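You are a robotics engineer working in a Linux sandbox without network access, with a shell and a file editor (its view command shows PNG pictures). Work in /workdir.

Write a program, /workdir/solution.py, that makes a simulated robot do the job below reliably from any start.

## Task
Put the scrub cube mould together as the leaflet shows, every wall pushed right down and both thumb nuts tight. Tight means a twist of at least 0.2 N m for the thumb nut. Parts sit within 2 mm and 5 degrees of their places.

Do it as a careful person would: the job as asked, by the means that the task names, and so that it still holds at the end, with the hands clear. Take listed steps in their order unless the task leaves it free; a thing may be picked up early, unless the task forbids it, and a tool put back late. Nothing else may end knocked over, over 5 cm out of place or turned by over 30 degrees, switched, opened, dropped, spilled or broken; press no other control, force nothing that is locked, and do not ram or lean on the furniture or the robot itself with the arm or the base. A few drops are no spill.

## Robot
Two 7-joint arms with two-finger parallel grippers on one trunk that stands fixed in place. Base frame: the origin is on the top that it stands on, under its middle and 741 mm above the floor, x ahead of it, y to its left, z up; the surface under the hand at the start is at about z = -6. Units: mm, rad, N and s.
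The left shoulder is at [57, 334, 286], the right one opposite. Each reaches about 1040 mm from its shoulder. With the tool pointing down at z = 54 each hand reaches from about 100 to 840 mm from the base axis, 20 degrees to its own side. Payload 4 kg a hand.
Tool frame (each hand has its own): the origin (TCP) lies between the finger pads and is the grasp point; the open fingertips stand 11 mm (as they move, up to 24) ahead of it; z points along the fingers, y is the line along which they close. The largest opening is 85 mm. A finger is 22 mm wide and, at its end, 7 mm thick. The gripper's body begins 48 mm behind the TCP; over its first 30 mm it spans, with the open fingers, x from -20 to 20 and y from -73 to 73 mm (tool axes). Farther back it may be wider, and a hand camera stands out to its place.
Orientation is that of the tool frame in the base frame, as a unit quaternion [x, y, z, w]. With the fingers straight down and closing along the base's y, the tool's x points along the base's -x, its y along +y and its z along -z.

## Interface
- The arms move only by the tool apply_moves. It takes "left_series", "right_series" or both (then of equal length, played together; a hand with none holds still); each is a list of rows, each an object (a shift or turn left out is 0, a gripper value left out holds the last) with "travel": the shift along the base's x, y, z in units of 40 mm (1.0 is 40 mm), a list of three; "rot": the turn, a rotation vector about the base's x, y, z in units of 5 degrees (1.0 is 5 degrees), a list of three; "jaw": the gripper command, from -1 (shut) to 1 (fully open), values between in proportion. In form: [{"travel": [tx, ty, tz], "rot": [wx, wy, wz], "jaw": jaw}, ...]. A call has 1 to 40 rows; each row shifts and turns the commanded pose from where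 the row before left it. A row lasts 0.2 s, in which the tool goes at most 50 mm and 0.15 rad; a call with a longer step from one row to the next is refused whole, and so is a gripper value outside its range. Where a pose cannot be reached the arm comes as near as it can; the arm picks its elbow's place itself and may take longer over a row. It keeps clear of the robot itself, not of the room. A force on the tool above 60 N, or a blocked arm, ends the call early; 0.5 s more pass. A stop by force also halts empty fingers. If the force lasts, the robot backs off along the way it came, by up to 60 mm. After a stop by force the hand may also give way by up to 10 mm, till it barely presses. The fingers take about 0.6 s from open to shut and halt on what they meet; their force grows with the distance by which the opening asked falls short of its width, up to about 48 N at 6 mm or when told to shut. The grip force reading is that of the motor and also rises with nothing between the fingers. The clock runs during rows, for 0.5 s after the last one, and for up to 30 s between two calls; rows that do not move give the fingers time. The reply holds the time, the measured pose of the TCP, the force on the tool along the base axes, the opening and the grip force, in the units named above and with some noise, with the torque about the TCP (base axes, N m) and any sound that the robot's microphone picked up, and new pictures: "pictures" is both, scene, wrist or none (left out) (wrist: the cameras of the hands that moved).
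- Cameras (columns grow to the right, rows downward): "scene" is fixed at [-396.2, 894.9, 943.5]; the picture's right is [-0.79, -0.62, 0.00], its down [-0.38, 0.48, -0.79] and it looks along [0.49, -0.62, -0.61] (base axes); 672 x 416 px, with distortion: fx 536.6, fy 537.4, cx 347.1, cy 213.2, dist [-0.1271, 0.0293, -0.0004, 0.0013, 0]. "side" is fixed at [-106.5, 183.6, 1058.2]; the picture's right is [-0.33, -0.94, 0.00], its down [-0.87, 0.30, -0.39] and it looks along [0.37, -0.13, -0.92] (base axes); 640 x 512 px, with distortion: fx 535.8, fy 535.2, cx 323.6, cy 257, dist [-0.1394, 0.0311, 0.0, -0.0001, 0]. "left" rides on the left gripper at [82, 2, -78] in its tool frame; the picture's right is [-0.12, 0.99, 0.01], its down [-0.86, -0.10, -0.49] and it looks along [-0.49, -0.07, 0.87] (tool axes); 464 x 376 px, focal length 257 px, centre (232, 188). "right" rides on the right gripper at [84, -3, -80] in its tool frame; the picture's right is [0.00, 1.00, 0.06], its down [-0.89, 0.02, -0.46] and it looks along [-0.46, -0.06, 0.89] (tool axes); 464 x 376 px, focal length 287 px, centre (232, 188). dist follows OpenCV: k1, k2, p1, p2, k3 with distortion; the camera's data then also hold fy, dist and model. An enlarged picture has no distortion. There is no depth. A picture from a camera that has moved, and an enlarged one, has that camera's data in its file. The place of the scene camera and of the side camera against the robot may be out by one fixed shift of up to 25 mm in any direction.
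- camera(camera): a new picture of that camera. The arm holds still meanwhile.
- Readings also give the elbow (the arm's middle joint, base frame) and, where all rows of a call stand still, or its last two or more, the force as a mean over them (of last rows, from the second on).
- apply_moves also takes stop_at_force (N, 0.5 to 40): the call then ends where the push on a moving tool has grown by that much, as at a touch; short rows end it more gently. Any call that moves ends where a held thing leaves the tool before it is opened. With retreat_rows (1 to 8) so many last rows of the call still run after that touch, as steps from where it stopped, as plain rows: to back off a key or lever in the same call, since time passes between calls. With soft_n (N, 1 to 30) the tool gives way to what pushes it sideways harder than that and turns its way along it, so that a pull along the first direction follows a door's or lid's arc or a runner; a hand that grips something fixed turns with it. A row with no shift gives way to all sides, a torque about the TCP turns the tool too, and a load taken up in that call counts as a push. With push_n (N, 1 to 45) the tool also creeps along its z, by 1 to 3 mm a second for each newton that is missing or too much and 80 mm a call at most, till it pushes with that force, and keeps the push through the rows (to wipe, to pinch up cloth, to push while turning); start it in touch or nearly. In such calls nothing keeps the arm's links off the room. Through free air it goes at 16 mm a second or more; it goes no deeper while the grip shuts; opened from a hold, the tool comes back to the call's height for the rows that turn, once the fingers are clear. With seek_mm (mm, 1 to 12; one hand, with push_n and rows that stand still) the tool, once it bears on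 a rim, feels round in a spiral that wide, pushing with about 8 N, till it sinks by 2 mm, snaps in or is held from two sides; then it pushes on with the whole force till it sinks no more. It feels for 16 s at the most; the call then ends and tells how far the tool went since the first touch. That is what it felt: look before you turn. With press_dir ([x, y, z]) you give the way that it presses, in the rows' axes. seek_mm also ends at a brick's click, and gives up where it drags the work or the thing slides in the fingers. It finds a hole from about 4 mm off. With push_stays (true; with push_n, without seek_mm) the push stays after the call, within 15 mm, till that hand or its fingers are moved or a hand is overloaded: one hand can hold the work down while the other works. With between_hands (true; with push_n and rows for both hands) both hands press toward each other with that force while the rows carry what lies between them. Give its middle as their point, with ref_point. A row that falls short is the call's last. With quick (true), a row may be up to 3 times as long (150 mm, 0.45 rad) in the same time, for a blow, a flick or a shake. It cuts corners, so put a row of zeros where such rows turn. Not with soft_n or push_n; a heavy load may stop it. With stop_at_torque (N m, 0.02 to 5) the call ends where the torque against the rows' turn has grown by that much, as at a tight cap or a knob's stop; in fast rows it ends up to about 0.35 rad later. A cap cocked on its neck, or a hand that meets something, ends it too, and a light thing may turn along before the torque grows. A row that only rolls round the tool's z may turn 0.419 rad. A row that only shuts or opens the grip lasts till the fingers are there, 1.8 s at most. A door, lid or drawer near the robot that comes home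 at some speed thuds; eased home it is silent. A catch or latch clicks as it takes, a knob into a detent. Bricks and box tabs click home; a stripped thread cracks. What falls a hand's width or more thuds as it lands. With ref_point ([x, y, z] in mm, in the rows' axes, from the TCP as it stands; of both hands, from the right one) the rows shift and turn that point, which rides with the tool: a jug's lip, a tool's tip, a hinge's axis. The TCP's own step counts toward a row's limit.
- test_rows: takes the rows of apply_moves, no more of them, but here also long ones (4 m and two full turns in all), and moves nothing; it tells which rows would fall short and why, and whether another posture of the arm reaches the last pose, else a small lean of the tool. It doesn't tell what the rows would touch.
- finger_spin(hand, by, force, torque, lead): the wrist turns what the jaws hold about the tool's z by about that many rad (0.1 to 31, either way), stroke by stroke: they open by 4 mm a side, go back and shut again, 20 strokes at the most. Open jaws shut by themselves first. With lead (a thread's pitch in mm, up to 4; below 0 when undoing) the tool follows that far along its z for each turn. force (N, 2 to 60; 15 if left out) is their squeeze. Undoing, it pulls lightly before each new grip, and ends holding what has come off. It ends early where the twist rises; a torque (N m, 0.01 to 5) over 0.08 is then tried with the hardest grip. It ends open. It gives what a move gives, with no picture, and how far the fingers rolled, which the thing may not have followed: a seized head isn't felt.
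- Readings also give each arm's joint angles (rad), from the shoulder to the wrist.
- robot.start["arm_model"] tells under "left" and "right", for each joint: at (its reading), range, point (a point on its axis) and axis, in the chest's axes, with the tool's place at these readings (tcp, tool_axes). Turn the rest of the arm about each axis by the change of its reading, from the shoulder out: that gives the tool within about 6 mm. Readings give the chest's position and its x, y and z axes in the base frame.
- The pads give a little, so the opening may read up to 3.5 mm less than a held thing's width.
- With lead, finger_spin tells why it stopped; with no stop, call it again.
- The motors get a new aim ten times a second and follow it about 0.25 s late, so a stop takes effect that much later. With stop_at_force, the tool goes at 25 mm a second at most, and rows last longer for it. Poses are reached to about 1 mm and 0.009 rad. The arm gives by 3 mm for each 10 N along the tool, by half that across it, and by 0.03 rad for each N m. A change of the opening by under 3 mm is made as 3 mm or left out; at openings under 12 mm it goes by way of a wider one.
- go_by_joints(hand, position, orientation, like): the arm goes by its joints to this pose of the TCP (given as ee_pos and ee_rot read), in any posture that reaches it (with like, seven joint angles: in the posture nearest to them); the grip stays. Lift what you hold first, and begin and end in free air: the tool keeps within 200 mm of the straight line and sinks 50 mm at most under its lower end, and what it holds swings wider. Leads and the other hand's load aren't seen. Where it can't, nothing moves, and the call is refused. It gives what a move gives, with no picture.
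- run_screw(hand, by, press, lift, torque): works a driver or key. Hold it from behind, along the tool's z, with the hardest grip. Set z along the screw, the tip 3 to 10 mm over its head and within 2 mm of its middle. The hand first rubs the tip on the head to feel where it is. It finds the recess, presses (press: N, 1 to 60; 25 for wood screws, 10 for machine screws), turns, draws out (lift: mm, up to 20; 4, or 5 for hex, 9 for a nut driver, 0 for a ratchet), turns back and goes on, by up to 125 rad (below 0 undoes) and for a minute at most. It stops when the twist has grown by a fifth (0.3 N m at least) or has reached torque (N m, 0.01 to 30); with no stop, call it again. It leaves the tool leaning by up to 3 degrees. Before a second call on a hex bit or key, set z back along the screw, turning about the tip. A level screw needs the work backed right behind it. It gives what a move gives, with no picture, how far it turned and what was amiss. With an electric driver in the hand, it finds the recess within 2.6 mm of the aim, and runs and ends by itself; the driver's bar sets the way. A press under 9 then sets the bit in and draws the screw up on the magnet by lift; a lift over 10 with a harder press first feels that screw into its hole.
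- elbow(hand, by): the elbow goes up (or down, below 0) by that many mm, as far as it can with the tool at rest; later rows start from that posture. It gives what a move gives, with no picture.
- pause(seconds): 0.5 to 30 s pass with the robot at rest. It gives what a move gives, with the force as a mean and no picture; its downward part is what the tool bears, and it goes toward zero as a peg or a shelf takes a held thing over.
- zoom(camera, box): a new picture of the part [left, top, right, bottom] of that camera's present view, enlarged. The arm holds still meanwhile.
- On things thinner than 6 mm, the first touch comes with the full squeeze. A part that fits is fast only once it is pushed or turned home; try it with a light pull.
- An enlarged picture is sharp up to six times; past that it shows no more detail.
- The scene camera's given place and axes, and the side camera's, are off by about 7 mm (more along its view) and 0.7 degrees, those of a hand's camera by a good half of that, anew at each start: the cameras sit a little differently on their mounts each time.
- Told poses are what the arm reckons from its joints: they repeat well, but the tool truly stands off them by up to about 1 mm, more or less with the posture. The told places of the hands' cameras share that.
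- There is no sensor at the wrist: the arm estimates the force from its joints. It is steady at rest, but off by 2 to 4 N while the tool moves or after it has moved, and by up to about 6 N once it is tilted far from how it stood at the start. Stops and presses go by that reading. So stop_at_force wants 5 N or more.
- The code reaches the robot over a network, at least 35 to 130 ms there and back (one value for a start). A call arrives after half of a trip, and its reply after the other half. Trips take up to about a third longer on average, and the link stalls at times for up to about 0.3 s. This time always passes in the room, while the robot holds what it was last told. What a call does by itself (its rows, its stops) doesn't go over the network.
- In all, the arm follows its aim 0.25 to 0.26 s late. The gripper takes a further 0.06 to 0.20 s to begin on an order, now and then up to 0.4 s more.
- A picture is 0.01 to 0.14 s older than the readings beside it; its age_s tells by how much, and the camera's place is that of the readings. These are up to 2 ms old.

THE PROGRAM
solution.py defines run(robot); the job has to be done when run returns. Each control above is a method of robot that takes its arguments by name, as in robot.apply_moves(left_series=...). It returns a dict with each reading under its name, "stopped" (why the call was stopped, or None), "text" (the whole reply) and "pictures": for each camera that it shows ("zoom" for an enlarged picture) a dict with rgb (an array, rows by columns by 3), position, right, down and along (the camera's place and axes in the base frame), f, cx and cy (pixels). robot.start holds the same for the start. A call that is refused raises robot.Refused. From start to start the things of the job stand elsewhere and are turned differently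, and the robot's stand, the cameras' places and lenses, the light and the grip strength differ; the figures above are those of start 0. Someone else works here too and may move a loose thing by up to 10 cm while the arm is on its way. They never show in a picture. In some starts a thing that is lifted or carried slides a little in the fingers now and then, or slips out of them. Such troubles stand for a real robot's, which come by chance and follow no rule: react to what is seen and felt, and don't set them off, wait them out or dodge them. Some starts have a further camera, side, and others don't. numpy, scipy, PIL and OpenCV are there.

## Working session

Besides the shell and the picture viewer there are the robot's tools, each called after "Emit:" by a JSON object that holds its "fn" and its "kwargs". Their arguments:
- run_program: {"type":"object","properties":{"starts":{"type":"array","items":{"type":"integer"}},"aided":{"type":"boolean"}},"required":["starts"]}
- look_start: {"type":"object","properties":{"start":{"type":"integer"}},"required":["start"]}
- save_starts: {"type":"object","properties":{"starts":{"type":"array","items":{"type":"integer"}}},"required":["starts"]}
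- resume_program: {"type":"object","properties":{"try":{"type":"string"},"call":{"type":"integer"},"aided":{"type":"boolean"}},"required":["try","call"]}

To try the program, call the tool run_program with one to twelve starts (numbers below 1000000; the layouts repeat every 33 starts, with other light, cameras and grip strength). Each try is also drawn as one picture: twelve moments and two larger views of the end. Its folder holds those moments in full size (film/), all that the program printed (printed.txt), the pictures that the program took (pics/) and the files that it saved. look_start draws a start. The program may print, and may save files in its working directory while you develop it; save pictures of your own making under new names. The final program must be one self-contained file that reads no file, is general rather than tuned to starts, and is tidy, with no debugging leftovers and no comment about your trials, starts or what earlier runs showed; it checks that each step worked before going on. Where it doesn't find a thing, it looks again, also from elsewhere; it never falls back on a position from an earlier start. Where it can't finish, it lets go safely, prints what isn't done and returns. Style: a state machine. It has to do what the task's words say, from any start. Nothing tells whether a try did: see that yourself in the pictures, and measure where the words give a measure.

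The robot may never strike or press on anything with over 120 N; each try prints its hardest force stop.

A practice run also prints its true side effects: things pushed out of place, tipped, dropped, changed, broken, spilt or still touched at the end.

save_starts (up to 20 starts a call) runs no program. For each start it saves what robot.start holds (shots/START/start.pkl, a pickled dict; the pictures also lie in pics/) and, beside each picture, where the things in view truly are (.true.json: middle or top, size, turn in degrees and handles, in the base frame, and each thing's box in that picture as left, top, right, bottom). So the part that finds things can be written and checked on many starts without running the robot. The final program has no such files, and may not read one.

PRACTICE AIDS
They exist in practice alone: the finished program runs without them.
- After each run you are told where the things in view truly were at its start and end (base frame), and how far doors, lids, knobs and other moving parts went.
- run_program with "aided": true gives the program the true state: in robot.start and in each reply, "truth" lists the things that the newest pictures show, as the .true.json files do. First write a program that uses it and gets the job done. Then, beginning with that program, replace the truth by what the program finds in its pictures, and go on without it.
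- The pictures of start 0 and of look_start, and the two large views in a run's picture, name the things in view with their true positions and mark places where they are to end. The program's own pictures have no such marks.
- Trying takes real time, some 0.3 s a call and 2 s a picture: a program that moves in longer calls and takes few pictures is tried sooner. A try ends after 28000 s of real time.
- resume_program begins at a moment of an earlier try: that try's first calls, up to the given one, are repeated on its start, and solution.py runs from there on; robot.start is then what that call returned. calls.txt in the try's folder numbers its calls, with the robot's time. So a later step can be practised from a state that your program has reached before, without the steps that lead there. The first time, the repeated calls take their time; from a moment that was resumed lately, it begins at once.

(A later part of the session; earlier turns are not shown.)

```bash
cd /workdir && ls && wc -l src/*.py && cat src/i_job.py
```

```text
dev
pics
runs
shots
solution.py
src
start0
   115 src/a_geom.py
    84 src/b_kin.py
   282 src/c_shapes.py
   259 src/d_vision.py
   138 src/e_search.py
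   215 src/f_arms.py
   140 src/g_scene.py
   297 src/h_plan.py
   476 src/i_job.py
  2006 total
from h_plan import *  # DEV


# ----------------------------------------------------------- state machine

# Where each hand takes its overview from: x, y, yaw and lean.
STATIONS = {"left": [(270, 20, 0, -25), (240, -10, 100, 10), (295, 190, 100, 10), (240, 390, 100, 10)],
            "right": [(240, -440, -100, 10), (295, -240, -100, 10), (330, -240, -10, -20), (240, -40, -100, 10)]}
# The views of the base that calibrate a camera: yaw from the way to the shoulder, lean and distance.
CALIBRATION_VIEWS = [(70, -5, 200), (35, -20, 230), (0, 25, 210), (-35, 10, 330), (-70, -5, 200)]
STILL = {"travel": [0, 0, 0]}
HELD = (0.4, 0.5, 0.4), (0.5, 0.3, 0.5)     # doubt of a held part's place along the tool's axes, in mm and degrees
SLID = (4, 0.6, 6), (0.6, 6, 0.6)           # the same where it may have slid between the pads
TIGHT, TIGHTEST = 0.2, 0.5                  # N m: the twist that is asked for, and the most that a nut is given
PITCH = 1.0
BEARING = 3.0       # mm by which the hand bears down on a nut while it turns it
PATIENCE = 8        # how often one step may take the same detour

State = Enum("State", "START SURVEY CALIBRATE FIND INSPECT PICK NUDGE LAY_DOWN HAND_OVER CARRY WATCH REFIND "
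                      "ALIGN INSERT REGRIP SCREW TIGHTEN CHECK RECOVER FINISH GIVE_UP DONE")
DETOURS = (State.RECOVER, State.WATCH, State.REFIND, State.NUDGE, State.LAY_DOWN, State.HAND_OVER)


class Job:
    """Each state is a method of its name, which returns the next state or raises Trouble."""

    def __init__(self, robot):
        self.link = Link(robot)
        self.arms = [Arm(self.link, name) for name in HANDS]
        self.scene = Scene()
        self.planner = Planner(self.arms, self.scene)
        self.seats = list(SEATS)            # those still empty; the first is being filled
        self.calibrated = False
        self.overview, self.visited = [], []    # the survey's pictures, and the places in them already inspected
        self.lead = None                    # a place that needs a close look
        self.grasp = None                   # the last grasp that was tried
        self.fumbles = 0                    # how many grasps in a row have not taken hold
        self.way_round = 0                  # which of the seat's frames the held part goes to
        self.on_stud = False                # whether a nut that is not tight yet has been set on its stud
        self.square, self.stroke = None, 0  # the tool frame in the middle of a stroke on a nut, and the stroke's angle
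        self.visits = Counter()             # how often each state has been entered in this step

    def run(self, state=State.START):
        while state is not State.DONE:
            checkpoint(self, state)  # DBG
            self.visits[state] += 1
            if state in DETOURS and self.visits[state] > PATIENCE:
                state = State.GIVE_UP
            try:
                state = getattr(self, state.name.lower())()
            except Trouble as trouble:
                print(f"{state.name.lower()}: {trouble}")
                note("TROUBLE", trouble)  # DBG
                state = State.DONE if state is State.GIVE_UP else State.RECOVER

    @property
    def troubles(self):
        return self.visits[State.RECOVER]

    @property
    def arm(self):
        return self.grasp.arm

    @property
    def part(self):
        return self.grasp.part

    @property
    def seat(self):
        return self.seats[0]

    @property
    def height(self):
        """How high the part stands over its seat."""
        return self.part.frame[2, 3] - self.seat.frames(self.scene.mould)[0, 2, 3]

    @property
    def proof(self):
        """The twist that shows a nut to be tight. The allowance for noise shrinks where the fingers cannot reach it."""
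        return TIGHT + 0.1 * 0.8 ** max(self.visits[State.SCREW] - 2, 0)

    def missing(self):
        """The shapes of which fewer parts are known than are needed."""
        needed = [seat.shape for seat in self.seats]
        return [shape for shape in PARTS if len(self.scene.loose_like(shape)) < needed.count(shape)]

    # ---- finding

    def start(self):
        for arm in self.arms:
            arm.creep(np.minimum(arm.tool[:3, 3], (300, np.inf, 250)))
        return State.SURVEY

    def survey(self):
        """Pictures of the whole table, from other places each time that something has gone wrong."""
        self.overview, self.visited = [], []
        for arm in self.arms:
            self.planner.park(self.planner.other(arm))
            arm.set_jaws(WIDE_OPEN)
            views = []
            for station in STATIONS[arm.name]:
                tries = station + CHANCE.normal(0, (15, 25, 12, 5), (30, 4)) * np.linspace(self.troubles > 0, 2, 30)[:, None]
                q, good = arm.postures([tool_down((x, y, 270), yaw, lean) for x, y, yaw, lean in tries])
                good &= arm.airy(q, self.planner.obstacles(arm))
                if good.any():
                    self.planner.travel(arm, q[good][0])
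                    views.append(arm.look())
            if views and not self.calibrated:
                arm.camera.balance_white(views)
            self.overview += views
        self.scene.find_leaflet(self.overview)
        if not self.calibrated:
            return State.CALIBRATE
        self.scene.refind(self.scene.mould, self.overview)
        return State.FIND

    def calibrate(self):
        """Measures the bare base, and on it each hand's camera."""
        scene = self.scene
        base = scene.mould = scene.find_flat(make_base(), self.overview, (0.95, 1.05))[0]
        sizes, views = [], []
        for arm in self.arms[::-1]:
            self.planner.park(self.planner.other(arm))
            to_shoulder = heading(arm.kinematics.shoulder - base.middle())
            for yaw, lean, distance in CALIBRATION_VIEWS:
                q, angles, _ = arm.vantages(base.frame[:3, 3], distance, self.planner.obstacles(arm, floor=CLUTTER))
                if len(q):
                    off = np.abs((angles - (to_shoulder - yaw * arm.side, lean, 0) + 180) % 360 - 180)
                    self.planner.travel(arm, q[(off @ (1, 3, 2)).argmin()])
                    views.append(arm.look(base.points()))
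            own = [view for view in views if view.camera is arm.camera]
            if len(own) < 3 or not scene.calibrate(own):
                raise Trouble("the base has not been found")
            sizes.append(base.size)
            note("cal", arm.name, base.size * 1000, base.frame[:3, 3], arm.camera.correction[:3, 3])  # DBG
        scene.size = base.size = np.mean(sizes)
        for arm in self.arms:
            own = [view for view in views if view.camera is arm.camera]
            fit(base, own, Belief(base, 2, (0.1, 0.1, 1)), (2, 1), size_doubt=1e-5)
        scene.table = base.frame[2, 3] - BASE_HEIGHT * scene.size
        scene.find_boards(self.overview)
        note("leaflet", scene.leaflet.frame[:3, 3], "boards", *[b.middle() for b in scene.boards], "table", scene.table)  # DBG
        self.calibrated = True
        return State.FIND

    def find(self):
        """Decides where to look next, until the parts are known."""
        if self.lead is None and self.overview and self.missing() and len(self.visited) < 6:
            for guess in self.scene.candidates(self.missing()[0], self.overview, 40):
                if all(norm(guess.middle() - place) > 40 for place in self.visited):
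                    self.lead = guess.middle()
                    break
        if self.lead is not None:
            return State.INSPECT
        if self.scene.loose_like(self.seat.shape):
            return State.PICK
        if self.overview:
            self.overview = []
            raise Trouble(f"no {self.seat.shape.kind} has been found")
        return State.SURVEY

    def inspect(self):
        place_, self.lead = self.lead, None
        self.visited.append(place_)
        note("inspect", place_)  # DBG
        views = self.planner.views_of(self.arms[int(place_[1] < 0)], place_[None], 260, 120, 3)
        self.scene.update(views, self.missing())
        return State.FIND

    # ---- fetching

    def withdraw(self, arm):
        """Takes a hand up out of the work: straight up with a load, else open and back along the fingers."""
        tool = arm.tool
        lowest = corners_of(arm.body(arm.joints))[..., 2].min()
        if lowest < self.scene.table + CARRY_HEIGHT - 3:
            if arm.load:
                arm.glide(moved(tool, 20 * Z), step=6)
            elif self.grasp and arm.opening < self.grasp.opening - 3:
                arm.set_jaws(self.grasp.opening)
            goal = moved(tool, (self.scene.table + CARRY_HEIGHT - lowest) * Z) if arm.load else self.planner.standoff(tool)
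            arm.glide(goal)

    def take(self, grasp, mm=1.5, degrees=1.5, back=0.0):
        """Goes to a part whose place is known so well, has a last look at it and closes the fingers on it."""
        arm, part = grasp.arm, grasp.part
        arm.set_jaws(WIDE_OPEN)
        self.planner.go(arm, self.planner.standoff(part.frame @ grasp.grip @ shift(0, 0, -back)))
        other = self.planner.other(arm)
        blockers = [boxes_of(self.scene.things(), but=part), hand_at(other.tool, other.opening)]
        before = part.frame  # DBG
        support = fit(part, [arm.look(part.corners(5))], Belief(part, mm, degrees), (2 + mm, 3, 2, 1), blockers)
        note("last look", support.share, support.tried, part.frame[:3, 3] - before[:3, 3], gap(part.frame, before)[1])  # DBG
        if support.share < 0.6:
            raise Trouble(f"the {part.shape.kind} is not where it was")
        arm.set_jaws(grasp.opening)
        arm.glide(part.frame @ grasp.grip @ shift(0, 0, -35))
        if arm.feel(part.frame @ grasp.grip, force=12) and gap(arm.tool, part.frame @ grasp.grip)[0] > 3:
            raise Trouble(f"the fingers have met something on their way to the {part.shape.kind}")
        arm.set_jaws(0)
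        if abs(arm.opening - grasp.width) > 2.5:
            arm.set_jaws(grasp.opening)
            raise Trouble(f"the fingers have not closed on the {part.shape.kind}")
        arm.load, arm.hold = part, inv(grasp.grip)

    def pick(self):
        self.overview = []
        self.grasp = self.planner.choose_grasp(self.scene.loose_like(self.seat.shape), self.seat, 0.3 * self.troubles)
        if not self.grasp or self.fumbles == 2:
            return State.NUDGE
        self.lead, self.fumbles = self.part.middle(), self.fumbles + 1
        self.scene.loose.remove(self.part)
        note("grasp", self.part.shape.kind, self.arm.name, self.grasp.cost, self.part.middle(), "grip", self.grasp.grip[:3, 3], self.grasp.grip[:3, 2], self.grasp.opening)  # DBG
        self.planner.park(self.planner.other(self.arm))
        self.take(self.grasp)
        self.lead, self.fumbles = None, 0
        self.withdraw(self.arm)
        return State.CARRY

    def nudge(self):
        """Has a new look at a part that cannot be gripped; if it has fallen, pushes it toward free table first."""
        planner, part = self.planner, min(self.scene.loose_like(self.seat.shape), key=lambda part: part.frame[2, 2])
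        stuck = self.visits[State.INSPECT] and (part.frame[2, 2] < 0.95 or not self.grasp)
        self.lead, self.grasp, self.fumbles = part.middle(), None, 0
        if stuck:
            arm, start, end = planner.choose_push(part)
            note("nudge", arm.name, part.middle(), start[:3, 3], end[:3, 3], start[:3, 2])  # DBG
            planner.park(planner.other(arm))
            arm.set_jaws(0)
            planner.go(arm, planner.standoff(start))
            arm.feel(start, end, force=10)
            self.withdraw(arm)
        self.scene.loose.remove(part)
        return State.FIND

    def lay_down(self):
        """Leaves the part on the table, for a new grip."""
        arm = self.arm
        down = self.planner.choose_rest(self.grasp, self.seat) @ inv(arm.hold)
        self.planner.park(self.planner.other(arm))
        self.planner.go(arm, moved(down, CARRY_HEIGHT * Z))
        arm.feel(moved(down, -10 * Z), force=8)
        self.part.frame, arm.load = arm.tool @ arm.hold, None
        note("laid", arm.tool[:3, 3] - down[:3, 3], self.part.middle(), "up", self.part.frame[2, 2])  # DBG
        self.lead = self.part.middle()
        self.withdraw(arm)
        return State.FIND

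    def hand_over(self):
        """Passes a plate to the other hand, in a grip that suits its seat."""
        held = self.grasp
        handover = not held.troubles and self.planner.choose_handover(held, self.seat, 0.3 * self.troubles)
        if not handover:
            return State.LAY_DOWN
        grasp, frame = handover
        note("handover", grasp.cost, grasp.grip[:3, 3], grasp.grip[:3, 2], grasp.opening, frame[:3, 3], (frame @ grasp.grip)[:3, 2])  # DBG
        self.planner.park(grasp.arm)
        self.planner.go(held.arm, frame @ inv(held.arm.hold))
        held.part.frame = held.arm.tool @ held.arm.hold
        self.take(grasp, 4, 4, STANDOFF)
        self.grasp, held.arm.load = grasp, None
        held.arm.set_jaws(held.opening)
        held.arm.glide(held.arm.tool @ shift(0, 0, -2 * STANDOFF), step=12)
        return State.CARRY

    # ---- fitting

    def over_seat(self, height):
        """The tool frame that has the held part so high over its seat."""
        return moved(self.seat.frames(self.scene.mould)[self.way_round], height * Z) @ inv(self.arm.hold)

    def carry(self):
        arm, planner = self.arm, self.planner
        costs = planner.seat_costs(arm, self.seat, self.grasp.grip[None], self.grasp.opening)[0]
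        if not np.isfinite(costs).any():
            return State.LAY_DOWN if self.part.shape in (END, NUT) else State.HAND_OVER
        frames = self.seat.frames(self.scene.mould)
        self.way_round = (costs + 0.2 * arm.effort(arm.postures(frames @ inv(arm.hold))[0])).argmin()
        high = self.over_seat(self.scene.table + CARRY_HEIGHT - frames[0, 2, 3] + 5)
        planner.park(planner.other(arm))
        planner.go(arm, high)
        return State.WATCH if self.visits[State.INSERT] > self.visits[State.WATCH] else State.ALIGN

    def watch(self):
        """Shows the part to the free hand, which sees how it lies in the fingers."""
        arm, part, viewer = self.arm, self.part, self.planner.other(self.arm)
        self.withdraw(arm)
        q, good = arm.postures([tool_down((320, 90 * arm.side, 190), yaw) for yaw in (-20, 0, 20, 160, 180, 200)])
        good &= arm.airy(q, self.planner.obstacles(arm))
        self.planner.travel(arm, q[(arm.effort(q) + 99 * ~good).argmin()])
        part.frame = arm.tool @ arm.hold
        views = self.planner.views_of(viewer, part.corners(), 300, 80, 2)
        support = fit(part, views, Belief(part, *SLID, arm.tool), (10, 6, 3, 1.5, 1), [hand_at(arm.tool, arm.opening)])
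        g = inv(arm.tool) @ part.frame @ self.grasp.grip  # DBG
        note("watch", support.share, support.tried, "slid", g[:3, 3].round(1), deg(turn_of(g[:3, :3])).round(1))  # DBG
        if support.share > 0.6:
            arm.hold = inv(arm.tool) @ part.frame
        return State.CARRY

    def refind(self):
        """Looks for the mould, which is not where it was."""
        self.withdraw(self.arm)
        self.scene.refind(self.scene.mould, self.planner.views_of(self.arm, self.scene.mould.corners(), 330, 220, 3))
        return State.CARRY

    def align(self):
        """Brings the part to just over its seat, fitting it and the mould in one picture until they are in line."""
        scene, arm, part, watched = self.scene, self.arm, self.part, self.visits[State.WATCH]
        for _ in range(4):
            part.frame = arm.tool @ arm.hold
            view = arm.look(np.concatenate([part.corners(8), self.seat.part_in(scene.mould).corners(30)]))
            if scene.follow(scene.mould, [view], [part.boxes()]).share < 0.45:
                return State.REFIND
            loose = Thing(part.shape, part.frame, part.size)
            share = fit(loose, [view], Belief(part, *SLID, arm.tool), (9, 6, 3, 1.5, 1)).share
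            held = fit(part, [view], Belief(part, *HELD, arm.tool), (2, 1)).share
            apart = norm(view.project(loose.points()) - view.project(part.points()), axis=1) * view.grain(part.points())
            slide = apart[view.sees(part.points())].max(initial=0) * (share > held - 0.03)
            e, g = inv(self.seat.frames(scene.mould)[self.way_round]) @ part.frame, inv(arm.tool) @ loose.frame @ inv(arm.hold)  # DBG
            note("align", held, share, slide, "off", e[:3, 3].round(1), deg(turn_of(e[:3, :3])).round(1), "slid", g[:3, 3].round(1), deg(turn_of(g[:3, :3])).round(1), "mould", scene.mould.frame[:3, 3].round(1))  # DBG
            if slide > 2.5 + 2 * watched or held < 0.55 - 0.15 * watched:
                arm.hold = inv(arm.tool) @ (loose if share > held + 0.1 else part).frame
                return State.WATCH
            arm.hold = inv(arm.tool) @ part.frame
            goal = self.over_seat(self.seat.entry * part.size + 5)
            distance, angle = gap(arm.tool, goal)
            if distance < 1.5 and angle < 0.8:
                break
            arm.glide(goal, step=15)
        return State.INSERT

    def press(self, force, **options):
        """Pushes the held part down. Returns how high over its seat it has stayed."""
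        self.arm.play([STILL] * 8, push_n=force, press_dir=[0, 0, -1], **options)
        self.part.frame = self.arm.tool @ self.arm.hold
        note("pushed", self.arm.tool[:3, 3] - self.over_seat(0)[:3, 3], options)  # DBG
        return self.height

    def insert(self):
        """Lowers the part into its seat, feeling for the way in where it catches, and pushes it right down."""
        arm, entry = self.arm, self.seat.entry * self.part.size
        arm.feel(self.over_seat(entry + 1), self.over_seat(-1), force=10, step=2)
        self.part.frame = arm.tool @ arm.hold
        note("touch", arm.tool[:3, 3] - self.over_seat(0)[:3, 3])  # DBG
        if arm.opening < self.grasp.width / 2:
            raise Trouble(f"the {self.part.shape.kind} has slipped out of the fingers")
        if self.part.shape is NUT:
            if self.height > entry - 3 and self.press(8, seek_mm=4) > entry - 3:
                raise Trouble("the nut has not gone onto its stud")
            self.on_stud = True
            return State.REGRIP
        caught = 0.7 * self.seat.last_catch
        if self.height > caught and self.press(15, seek_mm=5) > caught:
            raise Trouble(f"the {self.part.shape.kind} has not gone in")
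        self.press(min(28 + 8 * self.troubles, 45))
        return State.CHECK

    def regrip(self):
        """Leaves the nut on its stud and takes it again from straight above."""
        if self.release_and_look()[0] > STUD_TOP - RIM:
            self.on_stud, self.lead = False, self.part.middle()
            raise Trouble("the nut has not stayed on its stud")
        self.part.frame = self.seat.part_in(self.scene.mould, self.height).frame
        self.grasp, self.stroke = self.planner.choose_spin(self.part, self.seat)
        self.planner.park(self.planner.other(self.arm))
        self.take(self.grasp, 1.5, 0.05)
        return State.SCREW

    def twist(self, stroke, rate, torque):
        """Takes the nut anew and turns it at `rate` degrees a row, bearing down so that the mould does not turn along.

        Returns how far the wrist has gone, and whether a twist of `torque` has stopped it.
        """
        arm, start = self.arm, self.square @ spin(Z, -stroke / 2)
        arm.set_jaws(self.grasp.width + 8)
        arm.glide(start)
        arm.set_jaws(0)
        if abs(arm.opening - self.grasp.width) > 2.5:
            raise Trouble("the fingers have not closed on the nut")
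        down, up = ({"travel": [0, 0, way * BEARING / 80]} for way in (-1, 1))
        rows = [down] * 2 + [{"rot": [0, 0, -rate / 5]}] * round(stroke / rate) + [up] * 2
        stopped = arm.play(rows, stop_at_torque=torque)
        if stopped or torque != TIGHTEST:  # DBG
            note("twist", torque, bool(stopped), round(gap(start, arm.tool)[1]), (arm.tool - self.square)[:3, 3].round(1))  # DBG
        return gap(start, arm.tool)[1], "torque" in (stopped or "")

    def screw(self):
        """Runs the nut down its thread, feeling for the end of it over the last turns."""
        self.arm.load, self.square = None, self.seat.frames(self.scene.mould)[0] @ self.grasp.grip
        free, stops = 360 * (self.height - 1.5) / PITCH, 0
        note("stroke", self.stroke, self.height)  # DBG
        for _ in range(int(360 * (self.height / PITCH + 4) / self.stroke)):
            angle, stopped = self.twist(self.stroke, 6, TIGHTEST if free > 0 else self.proof)
            free, stops = free - angle, stopped * (stops + 1)
            if stops == 2:
                break
        return State.TIGHTEN

    def tighten(self):
        """Twists the nut as tight as the fingers can without dragging the mould round, then measures the twist."""
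        arm, mould, stops = self.arm, self.scene.mould, 0
        for _ in range(7):
            stops += self.twist(20, 1.5, TIGHTEST)[1]
            before = mould.frame
            if stops == 3 or self.scene.follow(mould, [arm.look()], []).share < 0.4 or gap(before, mould.frame)[1] > 2:
                note("stops", stops, gap(before, mould.frame))  # DBG
                break
        if stops < 3 and sum(self.twist(12, 1, self.proof)[1] for _ in range(4)) < 3:
            raise Trouble("the nut is not tight yet")
        return State.CHECK

    def release_and_look(self):
        """Lets go. Returns how far the part is seen to be from its seat (mm and degrees)."""
        part, mould, height = self.part, self.scene.mould, max(self.height, 0)
        self.arm.load = None
        self.withdraw(self.arm)
        part.frame = self.seat.part_in(mould, height).frame
        views = self.planner.views_of(self.arm, part.corners(), 240, 100, 2)
        self.scene.refind(mould, views, [part.boxes()])
        leaning = [Thing(part.shape, self.seat.part_in(mould, height).frame @ spin(X, lean), part.size) for lean in (0, -7, 7)]
        shares = [fit(guess, views, Belief(guess, 3, 3), (5, 3, 2, 1), [mould.boxes()]).share for guess in leaning]
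        share, part.frame = max(shares), leaning[np.argmax(shares)].frame
        note("check", part.shape.kind, share, (inv(self.seat.frames(mould)[0]) @ part.frame)[:3, 3].round(1), part.offset_from(self.seat.frames(mould)[0])[1], "mould", mould.frame[:3, 3].round(1), heading(mould.frame[:3, 0]))  # DBG
        return part.offset_from(self.seat.frames(mould)[0]) if share > 0.5 else (np.inf, np.inf)

    def check(self):
        """Sees that the part sits right down by itself. A wall may lean in its groove until others cross it."""
        distance, angle = self.release_and_look()
        if distance > 4 or angle > 10 or self.height > 1.2:
            self.lead = None if self.on_stud else self.part.middle()
            raise Trouble(f"the {self.part.shape.kind} does not sit in its place")
        self.scene.fill(self.seats.pop(0))
        self.on_stud = False
        self.visits.clear()
        return State.FIND if self.seats else State.FINISH

    # ---- endings

    def recover(self):
        """Gets the hands clear, and goes on from what they still hold."""
        self.link.call("pause", seconds=1.0)
        for arm in self.arms:
            if self.on_stud:
                arm.load = None
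            elif arm.load and arm.opening < self.grasp.width / 2:
                arm.load, self.lead = None, np.r_[arm.tool[:2, 3], self.scene.table + 25]
            self.withdraw(arm)
        if not self.calibrated:
            return State.SURVEY
        if self.on_stud:
            return State.REGRIP
        if self.grasp and self.arm.load:
            self.grasp.troubles += 1
            return State.CARRY if self.grasp.troubles < 3 else State.LAY_DOWN
        return State.FIND if self.seats else State.FINISH

    def finish(self):
        for arm in (self.planner.other(self.arm), self.arm):
            self.planner.park(arm)
        print("The mould is put together and both nuts are tight.")
        return State.DONE

    def give_up(self):
        """Says what is left, and sets down on free table what a hand still holds."""
        print("Not done:", ", ".join(seat.shape.kind for seat in self.seats) or "parking the hands")
        if self.grasp and self.arm.load:
            self.lay_down()
        for arm in self.arms:
            self.withdraw(arm)
        return State.DONE


def run(robot):
    if RESUME:  # DBG
        return resume(robot)  # DBG
    Job(robot).run()
```

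```bash
cd /workdir && cat dev/lg.sh dev/build.py dev/ed.py
```

```text
#!/bin/bash
# lg.sh run from to [all]: log lines whose call number lies in from..to
awk -v a=${2:-0} -v b=${3:-99999} -v all=${4:-0} '{n=substr($1,2)+0} n>=a && n<=b && (all || ($2!="." && !(NF==2)))' /workdir/runs/$1/log.txt | sed -E 's/ +/ /g; s/\[ /[/g; s/([ \[-])0\./\1./g' | cut -c1-${W:-230}
"""build.py [--clean] files...  -> solution.py ; lines ending in '# DEV' always dropped, '# DBG' dropped with --clean"""
import sys,re,glob
args=sys.argv[1:]
clean='--clean' in args
files=[a for a in args if not a.startswith('--')] or sorted(glob.glob('/workdir/src/[a-y]_*.py'))
if not clean and 'dev/dbg.py' not in files: files.insert(1,'/workdir/dev/dbg.py')
out=[]
for f in files:
    t=''.join(l for l in open(f) if not l.rstrip().endswith('# DEV') and not (clean and l.rstrip().endswith('# DBG')))
    out.append(t.strip('\n'))
for a in args:
    if a.startswith('--stop='): out=[t.replace('STOP = -1','STOP = '+a[7:]) for t in out]
    if a.startswith('--resume='):
        import base64; out=[t.replace('RESUME = None','RESUME = '+repr(base64.b64encode(open(glob.glob('/workdir/runs/'+a[9:]+'*')[0],'rb').read()))) for t in out]
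open('/workdir/solution.py','w').write('\n\n\n'.join(out)+'\n')
compile(open('/workdir/solution.py').read(),'solution.py','exec')
def sub(f,a,b):
    f="/workdir/src/"+[n for n in __import__("os").listdir("/workdir/src") if n.startswith(f+"_")][0]
    s=open(f).read(); assert s.count(a)==1,(f,a,s.count(a)); open(f,"w").write(s.replace(a,b))
def span(f,a,b,new):
    """replace from the start of a up to (not including) b"""
    f="/workdir/src/"+[n for n in __import__("os").listdir("/workdir/src") if n.startswith(f+"_")][0]
    s=open(f).read(); assert s.count(a)==1,(f,a,s.count(a)); i=s.index(a); j=s.index(b,i+1) if b else len(s)
    open(f,"w").write(s[:i]+new+s[j:])
```

```bash
cd /workdir && ls runs | tail -12; grep -n "grasp thumb\|TROUBLE" runs/026_start114/log.txt | cut -c1-150; grep -n "grasp thumb\|TROUBLE" runs/026_start106/log.txt | cut -c1-150
```

```text
023_start4
023_start6
024_start4
025_start31
026_start106
026_start107
026_start109
026_start110
026_start114
026_start115
026_start116
026_start117
301:[308|67] grasp thumb nut right 41.1 [171.23 289.14  10.49] grip [ 0.   -0.   27.96] [-0.  0. -1.] 40.32
438:[450|80] TROUBLE the nut is not tight yet
510:[518|88] grasp thumb nut right 41.12 [167.78 208.26  10.42] grip [-0.   -0.   27.96] [ 0.  0. -1.] 40.32
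698:[684|95] TROUBLE the nut is not tight yet
707:[694|97] TROUBLE the nut has not stayed on its stud
747:[752|114] TROUBLE no thumb nut has been found
794:[819|134] TROUBLE no thumb nut has been found
823:[864|148] TROUBLE no thumb nut has been found
846:[901|159] TROUBLE no thumb nut has been found
886:[959|176] TROUBLE no thumb nut has been found
907:[994|187] TROUBLE no thumb nut has been found
970:[1081|213] TROUBLE no thumb nut has been found
307:[314|70] grasp thumb nut right 41.17 [205.94 261.2    7.2 ] grip [-0.   -0.   27.06] [ 0.  0. -1.] 38.6
483:[478|82] grasp thumb nut right 41.41 [257.41 335.27  14.94] grip [-1.2  -2.07 30.85] [ 0.09  0.15 -0.98] 38.6
648:[635|92] TROUBLE the thumb nut does not sit in its place
```

```bash
cd /workdir && cat src/f_arms.py src/g_scene.py
```

```text
from e_search import *  # DEV


# -------------------------------------------------------------------- arms

# The gripper's body, the hand camera, the wrist's own fittings and the wrist.
HAND_BOXES = [[(-53, -16, -120), (40, 16, -80)], [(40, -19, -126), (103, 19, -74)],
              [(38, -46, -164), (78, 46, -136)]] + rod(0, 0, 41, -330, -98)
WIDE_OPEN = 85.0


def hand_at(frames, opening):
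    return place(frames, np.concatenate([finger_boxes(opening), HAND_BOXES]))


class Trouble(Exception):
    """A step has not worked."""


class NoWay(Trouble):
    """An arm finds no way through free air."""


class Link:
    """The robot's controls and its newest readings."""

    def __init__(self, robot):
        self.robot, self.readings = robot, dict(robot.start)

    def call(self, control, **arguments):
        try:
            reply = getattr(self.robot, control)(**arguments)
        except self.robot.Refused as refusal:
            raise Trouble(f"{control} was refused: {refusal}") from None
        self.readings.update(reply)
        record(self, control, arguments, reply)  # DBG
        return reply


class Arm:
    """One arm with its gripper and camera."""

    def __init__(self, link, name):
        self.link, self.name, self.side = link, name, 1 if name == "left" else -1
        self.kinematics = Kinematics(link.readings["arm_model"][name], np.array(link.readings["chest position"]))
        self.camera = Camera(link.readings["pictures"][name], self.tool)
        self.trail = deque(maxlen=8)        # the postures that it has last set out from
        self.load, self.hold = None, None   # the thing in the fingers, and its frame in the tool's

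    def reading(self, name):
        return np.array(self.link.readings[f"{self.name}_{name}"], float)

    @property
    def tool(self):
        return pose(Rotation.from_quat(self.reading("ee_rot")).as_matrix(), self.reading("ee_pos"))

    @property
    def joints(self):
        return self.reading("joint angles")

    @property
    def opening(self):
        return float(self.reading("gripper_width"))

    def links(self, q):
        """Boxes round the shoulder, the rest of the upper arm, and the forearm."""
        points, axes, _ = self.kinematics.chain(q)
        points[:, 2] = (points[:, 1] + points[:, 3]) / 2
        starts, ends = points[:, [1, 2, 3]], points[:, [2, 3, 5]]
        along, hinge = axes[:, [2, 2, 4]], axes[:, [3, 3, 3]]
        halves = norm(ends - starts, axis=2, keepdims=True) * Z / 2 + [(44, 56, 40), (44, 58, 42), (36, 48, 32)]
        return np.stack([np.cross(hinge, along), hinge, along, (starts + ends) / 2, halves], 2)

    def body(self, q, shoulder=False):
        """Boxes round the arm, the hand and its load."""
        frames = self.kinematics.frames(q)
        boxes = [self.links(q)[:, 0 if shoulder else 1:], hand_at(frames, self.opening)]
        if self.load:
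            boxes.append(place(frames @ self.hold, self.load.shape.boxes * self.load.size))
        return np.concatenate(boxes, 1)

    def postures(self, frames, obstacles=joined([]), caution=1.0):
        """A posture for each frame, and whether it keeps the links off the obstacles and the joints off their limits."""
        frames = np.reshape(frames, (-1, 4, 4))
        q, good = np.zeros((len(frames), 7)), np.zeros(len(frames), bool)
        low = self.kinematics.low + caution * np.array((0.1, 0.1, 0.1, 0.5, 0.1, 0.1, 0.2))
        high = self.kinematics.high - caution * np.array((0.1, 0.1, 0.1, 0.04, 0.1, 0.1, 0.2))
        for swivel in (0.0, -0.4 * self.side, 0.4 * self.side):
            rest = np.nonzero(~good)[0]
            if len(rest):
                q[rest], reached = self.kinematics.solve(frames[rest], swivel)
                free = clearance(self.links(q[rest])[:, 1:], obstacles, 6).min(1) >= 6 * caution
                good[rest] = reached & free & ((q[rest] > low) & (q[rest] < high)).all(1)
        return q, good

    def effort(self, q):
        """How far the joints have to go to the postures (rad)."""
        return np.abs(q - self.joints).max(-1)

    def passable(self, start, end, obstacles):
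        """Whether the joints can go straight from one posture to the other."""
        path = np.linspace(start, end, int(np.abs(end - start).max() / 0.05) + 2)
        room = clearance(self.body(path), obstacles, 20)
        places = self.kinematics.frames(path)[:, :3, 3]
        stray = norm(places[:, None] - np.linspace(places[0], places[-1], 30), axis=2).min(1).max()
        sink = min(places[0, 2], places[-1, 2]) - places[:, 2].min()
        return (room > np.minimum(room[0], np.maximum(room[-1], 6)) - 4).all() and stray < 185 and sink < 40

    def airy(self, q, obstacles):
        """Which postures have the arm well clear of everything, with the hand over the work surface."""
        x, _, z = self.kinematics.frames(q)[:, :3, 3].T
        return (clearance(self.body(q), obstacles, 22).min(1) >= 22) & (x > 140) & (z < 400)

    def waypoints(self, goal, obstacles):
        """Free postures between here and the goal: some high and upright, some passed before, the rest scattered."""
        line = np.linspace(self.joints, goal, 5)
        frames = self.kinematics.frames(line)
        tops = np.clip(np.linspace(frames[0, :3, 3], frames[-1, :3, 3], 5), (220, -700, 230), (290, 700, 230))
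        upright = [tool_down(top, heading(frame[:3, 1]) - 90) for top, frame in zip(tops, frames)]
        scattered = self.joints + CHANCE.random((500, 1)) * (goal - self.joints)
        scattered += CHANCE.normal(0, 0.4, (500, 7)) * CHANCE.random((500, 1))
        q = np.vstack([self.kinematics.refine(upright, line, rounds=15)[0], *self.trail, scattered])
        return q[self.airy(q, obstacles) & (self.kinematics.slack(q) > 0.05)][:70]

    def travel(self, goal, obstacles):
        """Goes by the joints to a posture, along the shortest free chain of waypoints."""
        if self.passable(self.joints, goal, obstacles) and self._go_by_joints(goal):
            return
        nodes, here = np.concatenate([[goal, self.joints], self.waypoints(goal, obstacles)]), 1
        costs = 1 + np.abs(nodes[:, None] - nodes).max(2) + 0.5 * (np.arange(len(nodes)) > 6)
        costs[0, 1] = np.inf
        while here:
            following = dijkstra(costs, indices=0, return_predecessors=True)[1]
            if following[here] < 0:
                raise NoWay(f"the {self.name} arm finds no free way")
            legs = [(here, following[here])]
            while legs[-1][1]:
                legs.append((legs[-1][1], following[legs[-1][1]]))
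            barred = next((leg for leg in legs if not self.passable(*nodes[list(leg)], obstacles)), None)
            if barred is None and self._go_by_joints(nodes[following[here]]):
                here = following[here]
            else:
                costs[(barred or legs[0])[::-1]] = np.inf

    def creep(self, place_):
        """Takes the hand straight to a place in short legs by the joints, so that the elbow does not swing."""
        kinematics, start = self.kinematics, self.tool
        for point in np.linspace(start[:3, 3], place_, int(norm(place_ - start[:3, 3]) / 50 + 1.9))[1:]:
            q = kinematics.refine(pose(start[:3, :3], point), self.joints, rounds=15)[0][0]
            self._go_by_joints(np.clip(q, kinematics.low + 0.1, kinematics.high - 0.1))

    def _go_by_joints(self, q):
        """False where the robot refuses the way."""
        frame = self.kinematics.frames(q)[0]
        self.trail.append(self.joints)
        try:
            reply = self.link.call("go_by_joints", hand=self.name, position=frame[:3, 3].tolist(), like=q.tolist(),
                                   orientation=Rotation.from_matrix(frame[:3, :3]).as_quat().tolist())
        except Trouble:
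            note("REFUSED", self.name, q, __import__("sys").exc_info()[1])  # DBG
            return False
        if reply["stopped"]:
            raise Trouble(f"the {self.name} arm was stopped: {reply['stopped']}")
        return True

    def play(self, rows, **options):
        """Runs rows and returns why they were stopped, if they were."""
        for first in range(0, len(rows), 40):
            reply = self.link.call("apply_moves", **{self.name + "_series": rows[first:first + 40]}, **options)
            if reply["stopped"]:
                return reply["stopped"]
        return None

    def _rows(self, goals, step):
        rows = []
        for start, goal in zip((self.tool,) + goals, goals):
            way, twist = goal[:3, 3] - start[:3, 3], deg(turn_of(goal[:3, :3] @ start[:3, :3].T))
            count = int(max(norm(way) / step, norm(twist) / 7)) + 1
            rows += [{"travel": (way / count / 40).tolist(), "rot": (twist / count / 5).tolist()}] * count
        return rows

    def glide(self, *goals, step=25.0):
        """Moves in straight lines through the goals."""
        stopped = self.play(self._rows(goals, step))
        if stopped:
            raise Trouble(f"the {self.name} arm was stopped: {stopped}")

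    def feel(self, *goals, force, step=5.0):
        """Moves slowly through the goals. True if a touch has ended that."""
        return bool(self.play(self._rows(goals, step), stop_at_force=force))

    def set_jaws(self, opening):
        if abs(opening - self.opening) > 1:
            self.play([{"jaw": float(np.clip(2 * opening / WIDE_OPEN - 1, -1, 1))}])

    def look(self, points=None):
        """A picture with the arm at rest, enlarged round the points if there are any."""
        self.link.call("pause", seconds=0.6)
        box = None if points is None else self.camera.window(self.tool, points)
        if box is None:
            return View(self.link.call("camera", camera=self.name)["pictures"][self.name], self.camera, self.opening)
        return View(self.link.call("zoom", camera=self.name, box=box)["pictures"]["zoom"], self.camera, self.opening)

    def vantages(self, target, distance, obstacles):
        """Free postures whose camera has the target in view: joints, (yaw, lean, aside), and line of sight."""
        angles = np.array([(yaw, lean, aside) for yaw in range(0, 360, 15)
                           for lean in (-35, -20, -5, 10, 25) for aside in (-20, 0, 20)])
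        frames = np.array([tool_down(target, yaw, lean) for yaw, lean, _ in angles])
        cameras = frames @ self.camera.mount
        aims = unit(np.tan(rad(angles[:, 2:])) * X + (0, -0.22, 1))
        sights = np.einsum("nij,nj->ni", cameras[:, :3, :3], aims)
        frames[:, :3, 3] += target - distance * sights - cameras[:, :3, 3]
        q, good = self.postures(frames, obstacles)
        good &= self.airy(q, obstacles)
        return q[good], angles[good], sights[good]
from f_arms import *  # DEV


# ------------------------------------------------------------------- scene

PARTS = (SIDE, LONG, CROSS, END, NUT)


class Scene:
    """What the pictures have shown of the work."""

    def __init__(self):
        self.table, self.size = -4.0, 1.0
        self.mould, self.leaflet, self.boards = None, None, []
        self.loose = []     # the parts that close pictures have shown
        self.filled = []    # the seats whose parts are in the mould

    def things(self):
        return [thing for thing in [self.mould, self.leaflet] + self.boards + self.loose if thing]

    def parts(self):
        return [self.mould] + self.loose

    def loose_like(self, shape):
        return [part for part in self.loose if part.shape is shape]

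    def fill(self, seat):
        self.mould.shape.absorb(seat.shape, seat.local)
        self.filled.append(seat)

    def find_leaflet(self, views):
        """Finds the leaflet by its coloured drawings and the bare paper under them."""
        frames = np.array([shift(*spot) for spot in grid((360, 640), (-500, 500), 8, self.table)])
        frames = np.concatenate([frames @ spin(Z, yaw) @ spin(X, LEAFLET_LEAN) for yaw in range(-120, -59, 2)])
        marks = np.concatenate([DRAWINGS + offset for offset in (-18 * X, 18 * X, -9 * Y, 9 * Y, -42 * Y)])
        points, scores = marks @ frames[:, :3, :3].transpose(0, 2, 1) + frames[:, None, :3, 3], 0
        for view in views:
            coloured = cv2.GaussianBlur(np.float32(view.glow[..., PURPLE:] > (10, 35)).max(2), (0, 0), 3)
            coloured[view.covered([])] = 0
            scores += coloured[view.cells(points)] @ np.repeat((1, 1, 1, 1, -4), len(DRAWINGS))
        self.leaflet = Thing(LEAFLET, frames[scores.argmax()], 1.0)

    def find_flat(self, shape, views, sizes):
        """The likeliest place of something that lies flat on the table beside the boards, and its score."""
        known = [self.leaflet] + [board for board in self.boards if board.shape is not shape]
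        maps, found = [EdgeMap(view, shape, known) for view in views], {}
        for size in sizes:
            spots = grid((90, 470), (-560, 600), 20, self.table + np.ptp(shape.boxes[..., 2]) * size / 2)
            spots = spots[np.any([view.sees(spots) for view in views], 0)]
            found.update(search(shape, size, maps, spots, attitudes_of(range(0, shape.period, 10)), True, 1))
        if not found:
            raise Trouble("the pictures do not show the work surface")
        return max(found.items(), key=lambda item: item[1])

    def find_boards(self, views):
        """One board looks much like a piece of the other, so they are looked for in both orders."""
        pairs = {}
        for shapes in (BOARDS, BOARDS[::-1]):
            self.boards, total = [], 0
            for shape in shapes:
                board, score = self.find_flat(shape, views, [self.size])
                self.boards, total = self.boards + [board], total + score
            pairs[total] = self.boards
        self.boards = pairs[max(pairs)]

    def follow(self, thing, views, blockers):
        """Fits something that lies flat on the table and may have slid a little."""
        height = self.table - thing.shape.boxes[..., 2].min() * thing.size
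        thing.frame = before = shift(*thing.frame[:2, 3], height) @ spin(Z, heading(thing.frame[:3, 0]))
        support = fit(thing, views, Belief(thing, (5, 5, 0.5), (0.1, 0.1, 3)), (4, 2, 1), blockers)
        if support.share < 0.4:
            thing.frame = before
        return support

    def refind(self, thing, views, blockers=()):
        """Follows the mould or a board, and searches the pictures for it where that fails."""
        blockers = [boxes_of(self.loose), *blockers]
        share = self.follow(thing, views, blockers).share
        if share < 0.65:
            other = self.find_flat(thing.shape, views, [self.size])[0]
            support = self.follow(other, views, blockers)
            if support.hits > 300 and support.share > max(share, 0.45):
                thing.frame = other.frame

    def calibrate(self, views):
        """Finds the size of the bare base, the table's height and how a camera sits. False if they don't agree."""
        base, matches = self.mould, []
        spots = base.middle() + grid((-30, 31), (-30, 31), 15, 0)
        for view in views:
            seen, = search(base.shape, base.size, [EdgeMap(view, base.shape, [])], spots, base.frame[None, :3, :3], True, 1)
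            fit(seen, [view], Belief(seen, 30, 2), (5, 3, 1.5))
            matches.append(Match(seen, view, 1))
            matches[-1].thing = base
        belief = Belief(base, 30, (0.3, 0.3, 10))
        solve(base, matches, belief, size_doubt=0.05)
        return fit(base, views, belief, (2, 1), size_doubt=0.05).share > 0.8

    def candidates(self, shape, views, count):
        """Places where the pictures may show a part that is not known yet, with their scores."""
        fitted = [seat.part_in(self.mould) for seat in self.filled if seat.shape.colour == shape.colour]
        maps = [EdgeMap(view, shape, [self.leaflet] + self.loose + fitted) for view in views]
        if shape is NUT:
            spots = spots_in(maps, self.table + np.arange(10, 80, 9), 6)
            attitudes = attitudes_of(range(0, 360, 45), range(0, 181, 45))
        else:
            spots = spots_in(maps, self.table + np.array([10, 33, 60]), 12)
            attitudes = attitudes_of(range(0, shape.period, 15), range(0, 360, 30))
        return search(shape, self.size, maps, spots, attitudes, count=count)

    def support(self, part, views, reaches, others=()):
        blockers = boxes_of(self.things() + list(others), but=part)
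        return fit(part, views, Belief(part, 4, 8), reaches, [blockers])

    def update(self, views, shapes):
        """Brings the loose parts into line with close pictures of one place."""
        for thing in [self.mould] + self.boards:
            self.refind(thing, views)
        doubtful = []
        for part in list(self.loose):
            if sum(view.sees(part.corners()).mean() > 0.7 for view in views) >= 2:
                if self.support(part, views, (3, 2, 1)).share < 0.85:
                    self.loose.remove(part)
                    doubtful.append(part)
        while self._take_in(views, doubtful + [part for shape in shapes for part in self.candidates(shape, views, 8)]):
            doubtful = []

    def _take_in(self, views, candidates):
        """Adds those candidates that go together and that the pictures bear out. Returns them."""
        merits, chosen = {part: self.support(part, views, (3, 2, 1)).merit for part in candidates}, []
        for part in [part.stood_upright() for part in merits if merits[part] > 0 and abs(part.frame[2, 2]) > 0.9]:
            merits[part] = self.support(part, views, (3, 2, 1)).merit
        for part in sorted(merits, key=merits.get, reverse=True):
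            if merits[part] > 0 and part.points()[:, 2].min() > self.table - 3 and not part.overlaps(self.parts() + chosen):
                chosen.append(part)
        supports = [self.support(part, views, (2, 1), chosen) for part in chosen]
        note("take in", *[f"{p.shape.kind[:5]} {p.middle().round()} up {p.frame[2, 2]:.2f} {s.share:.2f}/{s.tried};" for p, s in zip(chosen, supports)])  # DBG
        sure = [part for part, support in zip(chosen, supports)
                if support.share > 0.75 and support.witnesses >= 2]
        self.loose += sure
        return sure
```

```bash
cd /workdir && W=150 dev/lg.sh 026_start114 320 515 | grep -v "^\[[0-9|]*\] align"
```

```text
[324|70] touch [-1.06 .01 3.22]
[333|72] check thumb nut .91 [-. .6 4.9] 1.58 mould [212.7 -61.9 15.7] 133.21
[336|73] last look .9 76 [.28 -.19 -.3 ] .02
[340|73] stroke 120 4.57
[384|73] twist .3 False 120 [.3 .5 .4]
[388|73] twist .3 True 64 [1.9 1.5 .4]
[392|73] twist .3 True 40 [-1.5 2. .4]
[438|80] twist .3 False 12 [-.1 -.8 -. ]
[442|80] twist .3 False 12 [-.4 -.7 .2]
[446|80] twist .3 False 12 [.9 -1. .2]
[450|80] twist .3 False 12 [-.5 -.4 -. ]
[450|80] TROUBLE the nut is not tight yet
[460|82] check thumb nut .9 [-.4 .4 .8] .69 mould [212.9 -61.8 15.2] 133.01
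[463|83] last look .89 76 [.41 -.57 -.32] .02
[467|83] stroke 120 .45
[471|83] twist .3 False 120 [.6 -.6 .2]
[475|83] twist .3 False 120 [.3 -.6 .4]
[479|83] twist .3 False 120 [.5 -.9 .1]
[483|83] twist .3 True 33 [.4 -1. -1. ]
[487|83] twist .3 True 11 [.4 -.7 -. ]
[497|84] twist .5 True 6 [-.3 -.6 .2]
[503|85] twist .5 True 2 [-.2 -.6 .2]
[509|86] twist .5 True 1 [-.4 -.5 .4]
[509|86] stops 3 (np.float64(0.0), np.float64(0.0))
```

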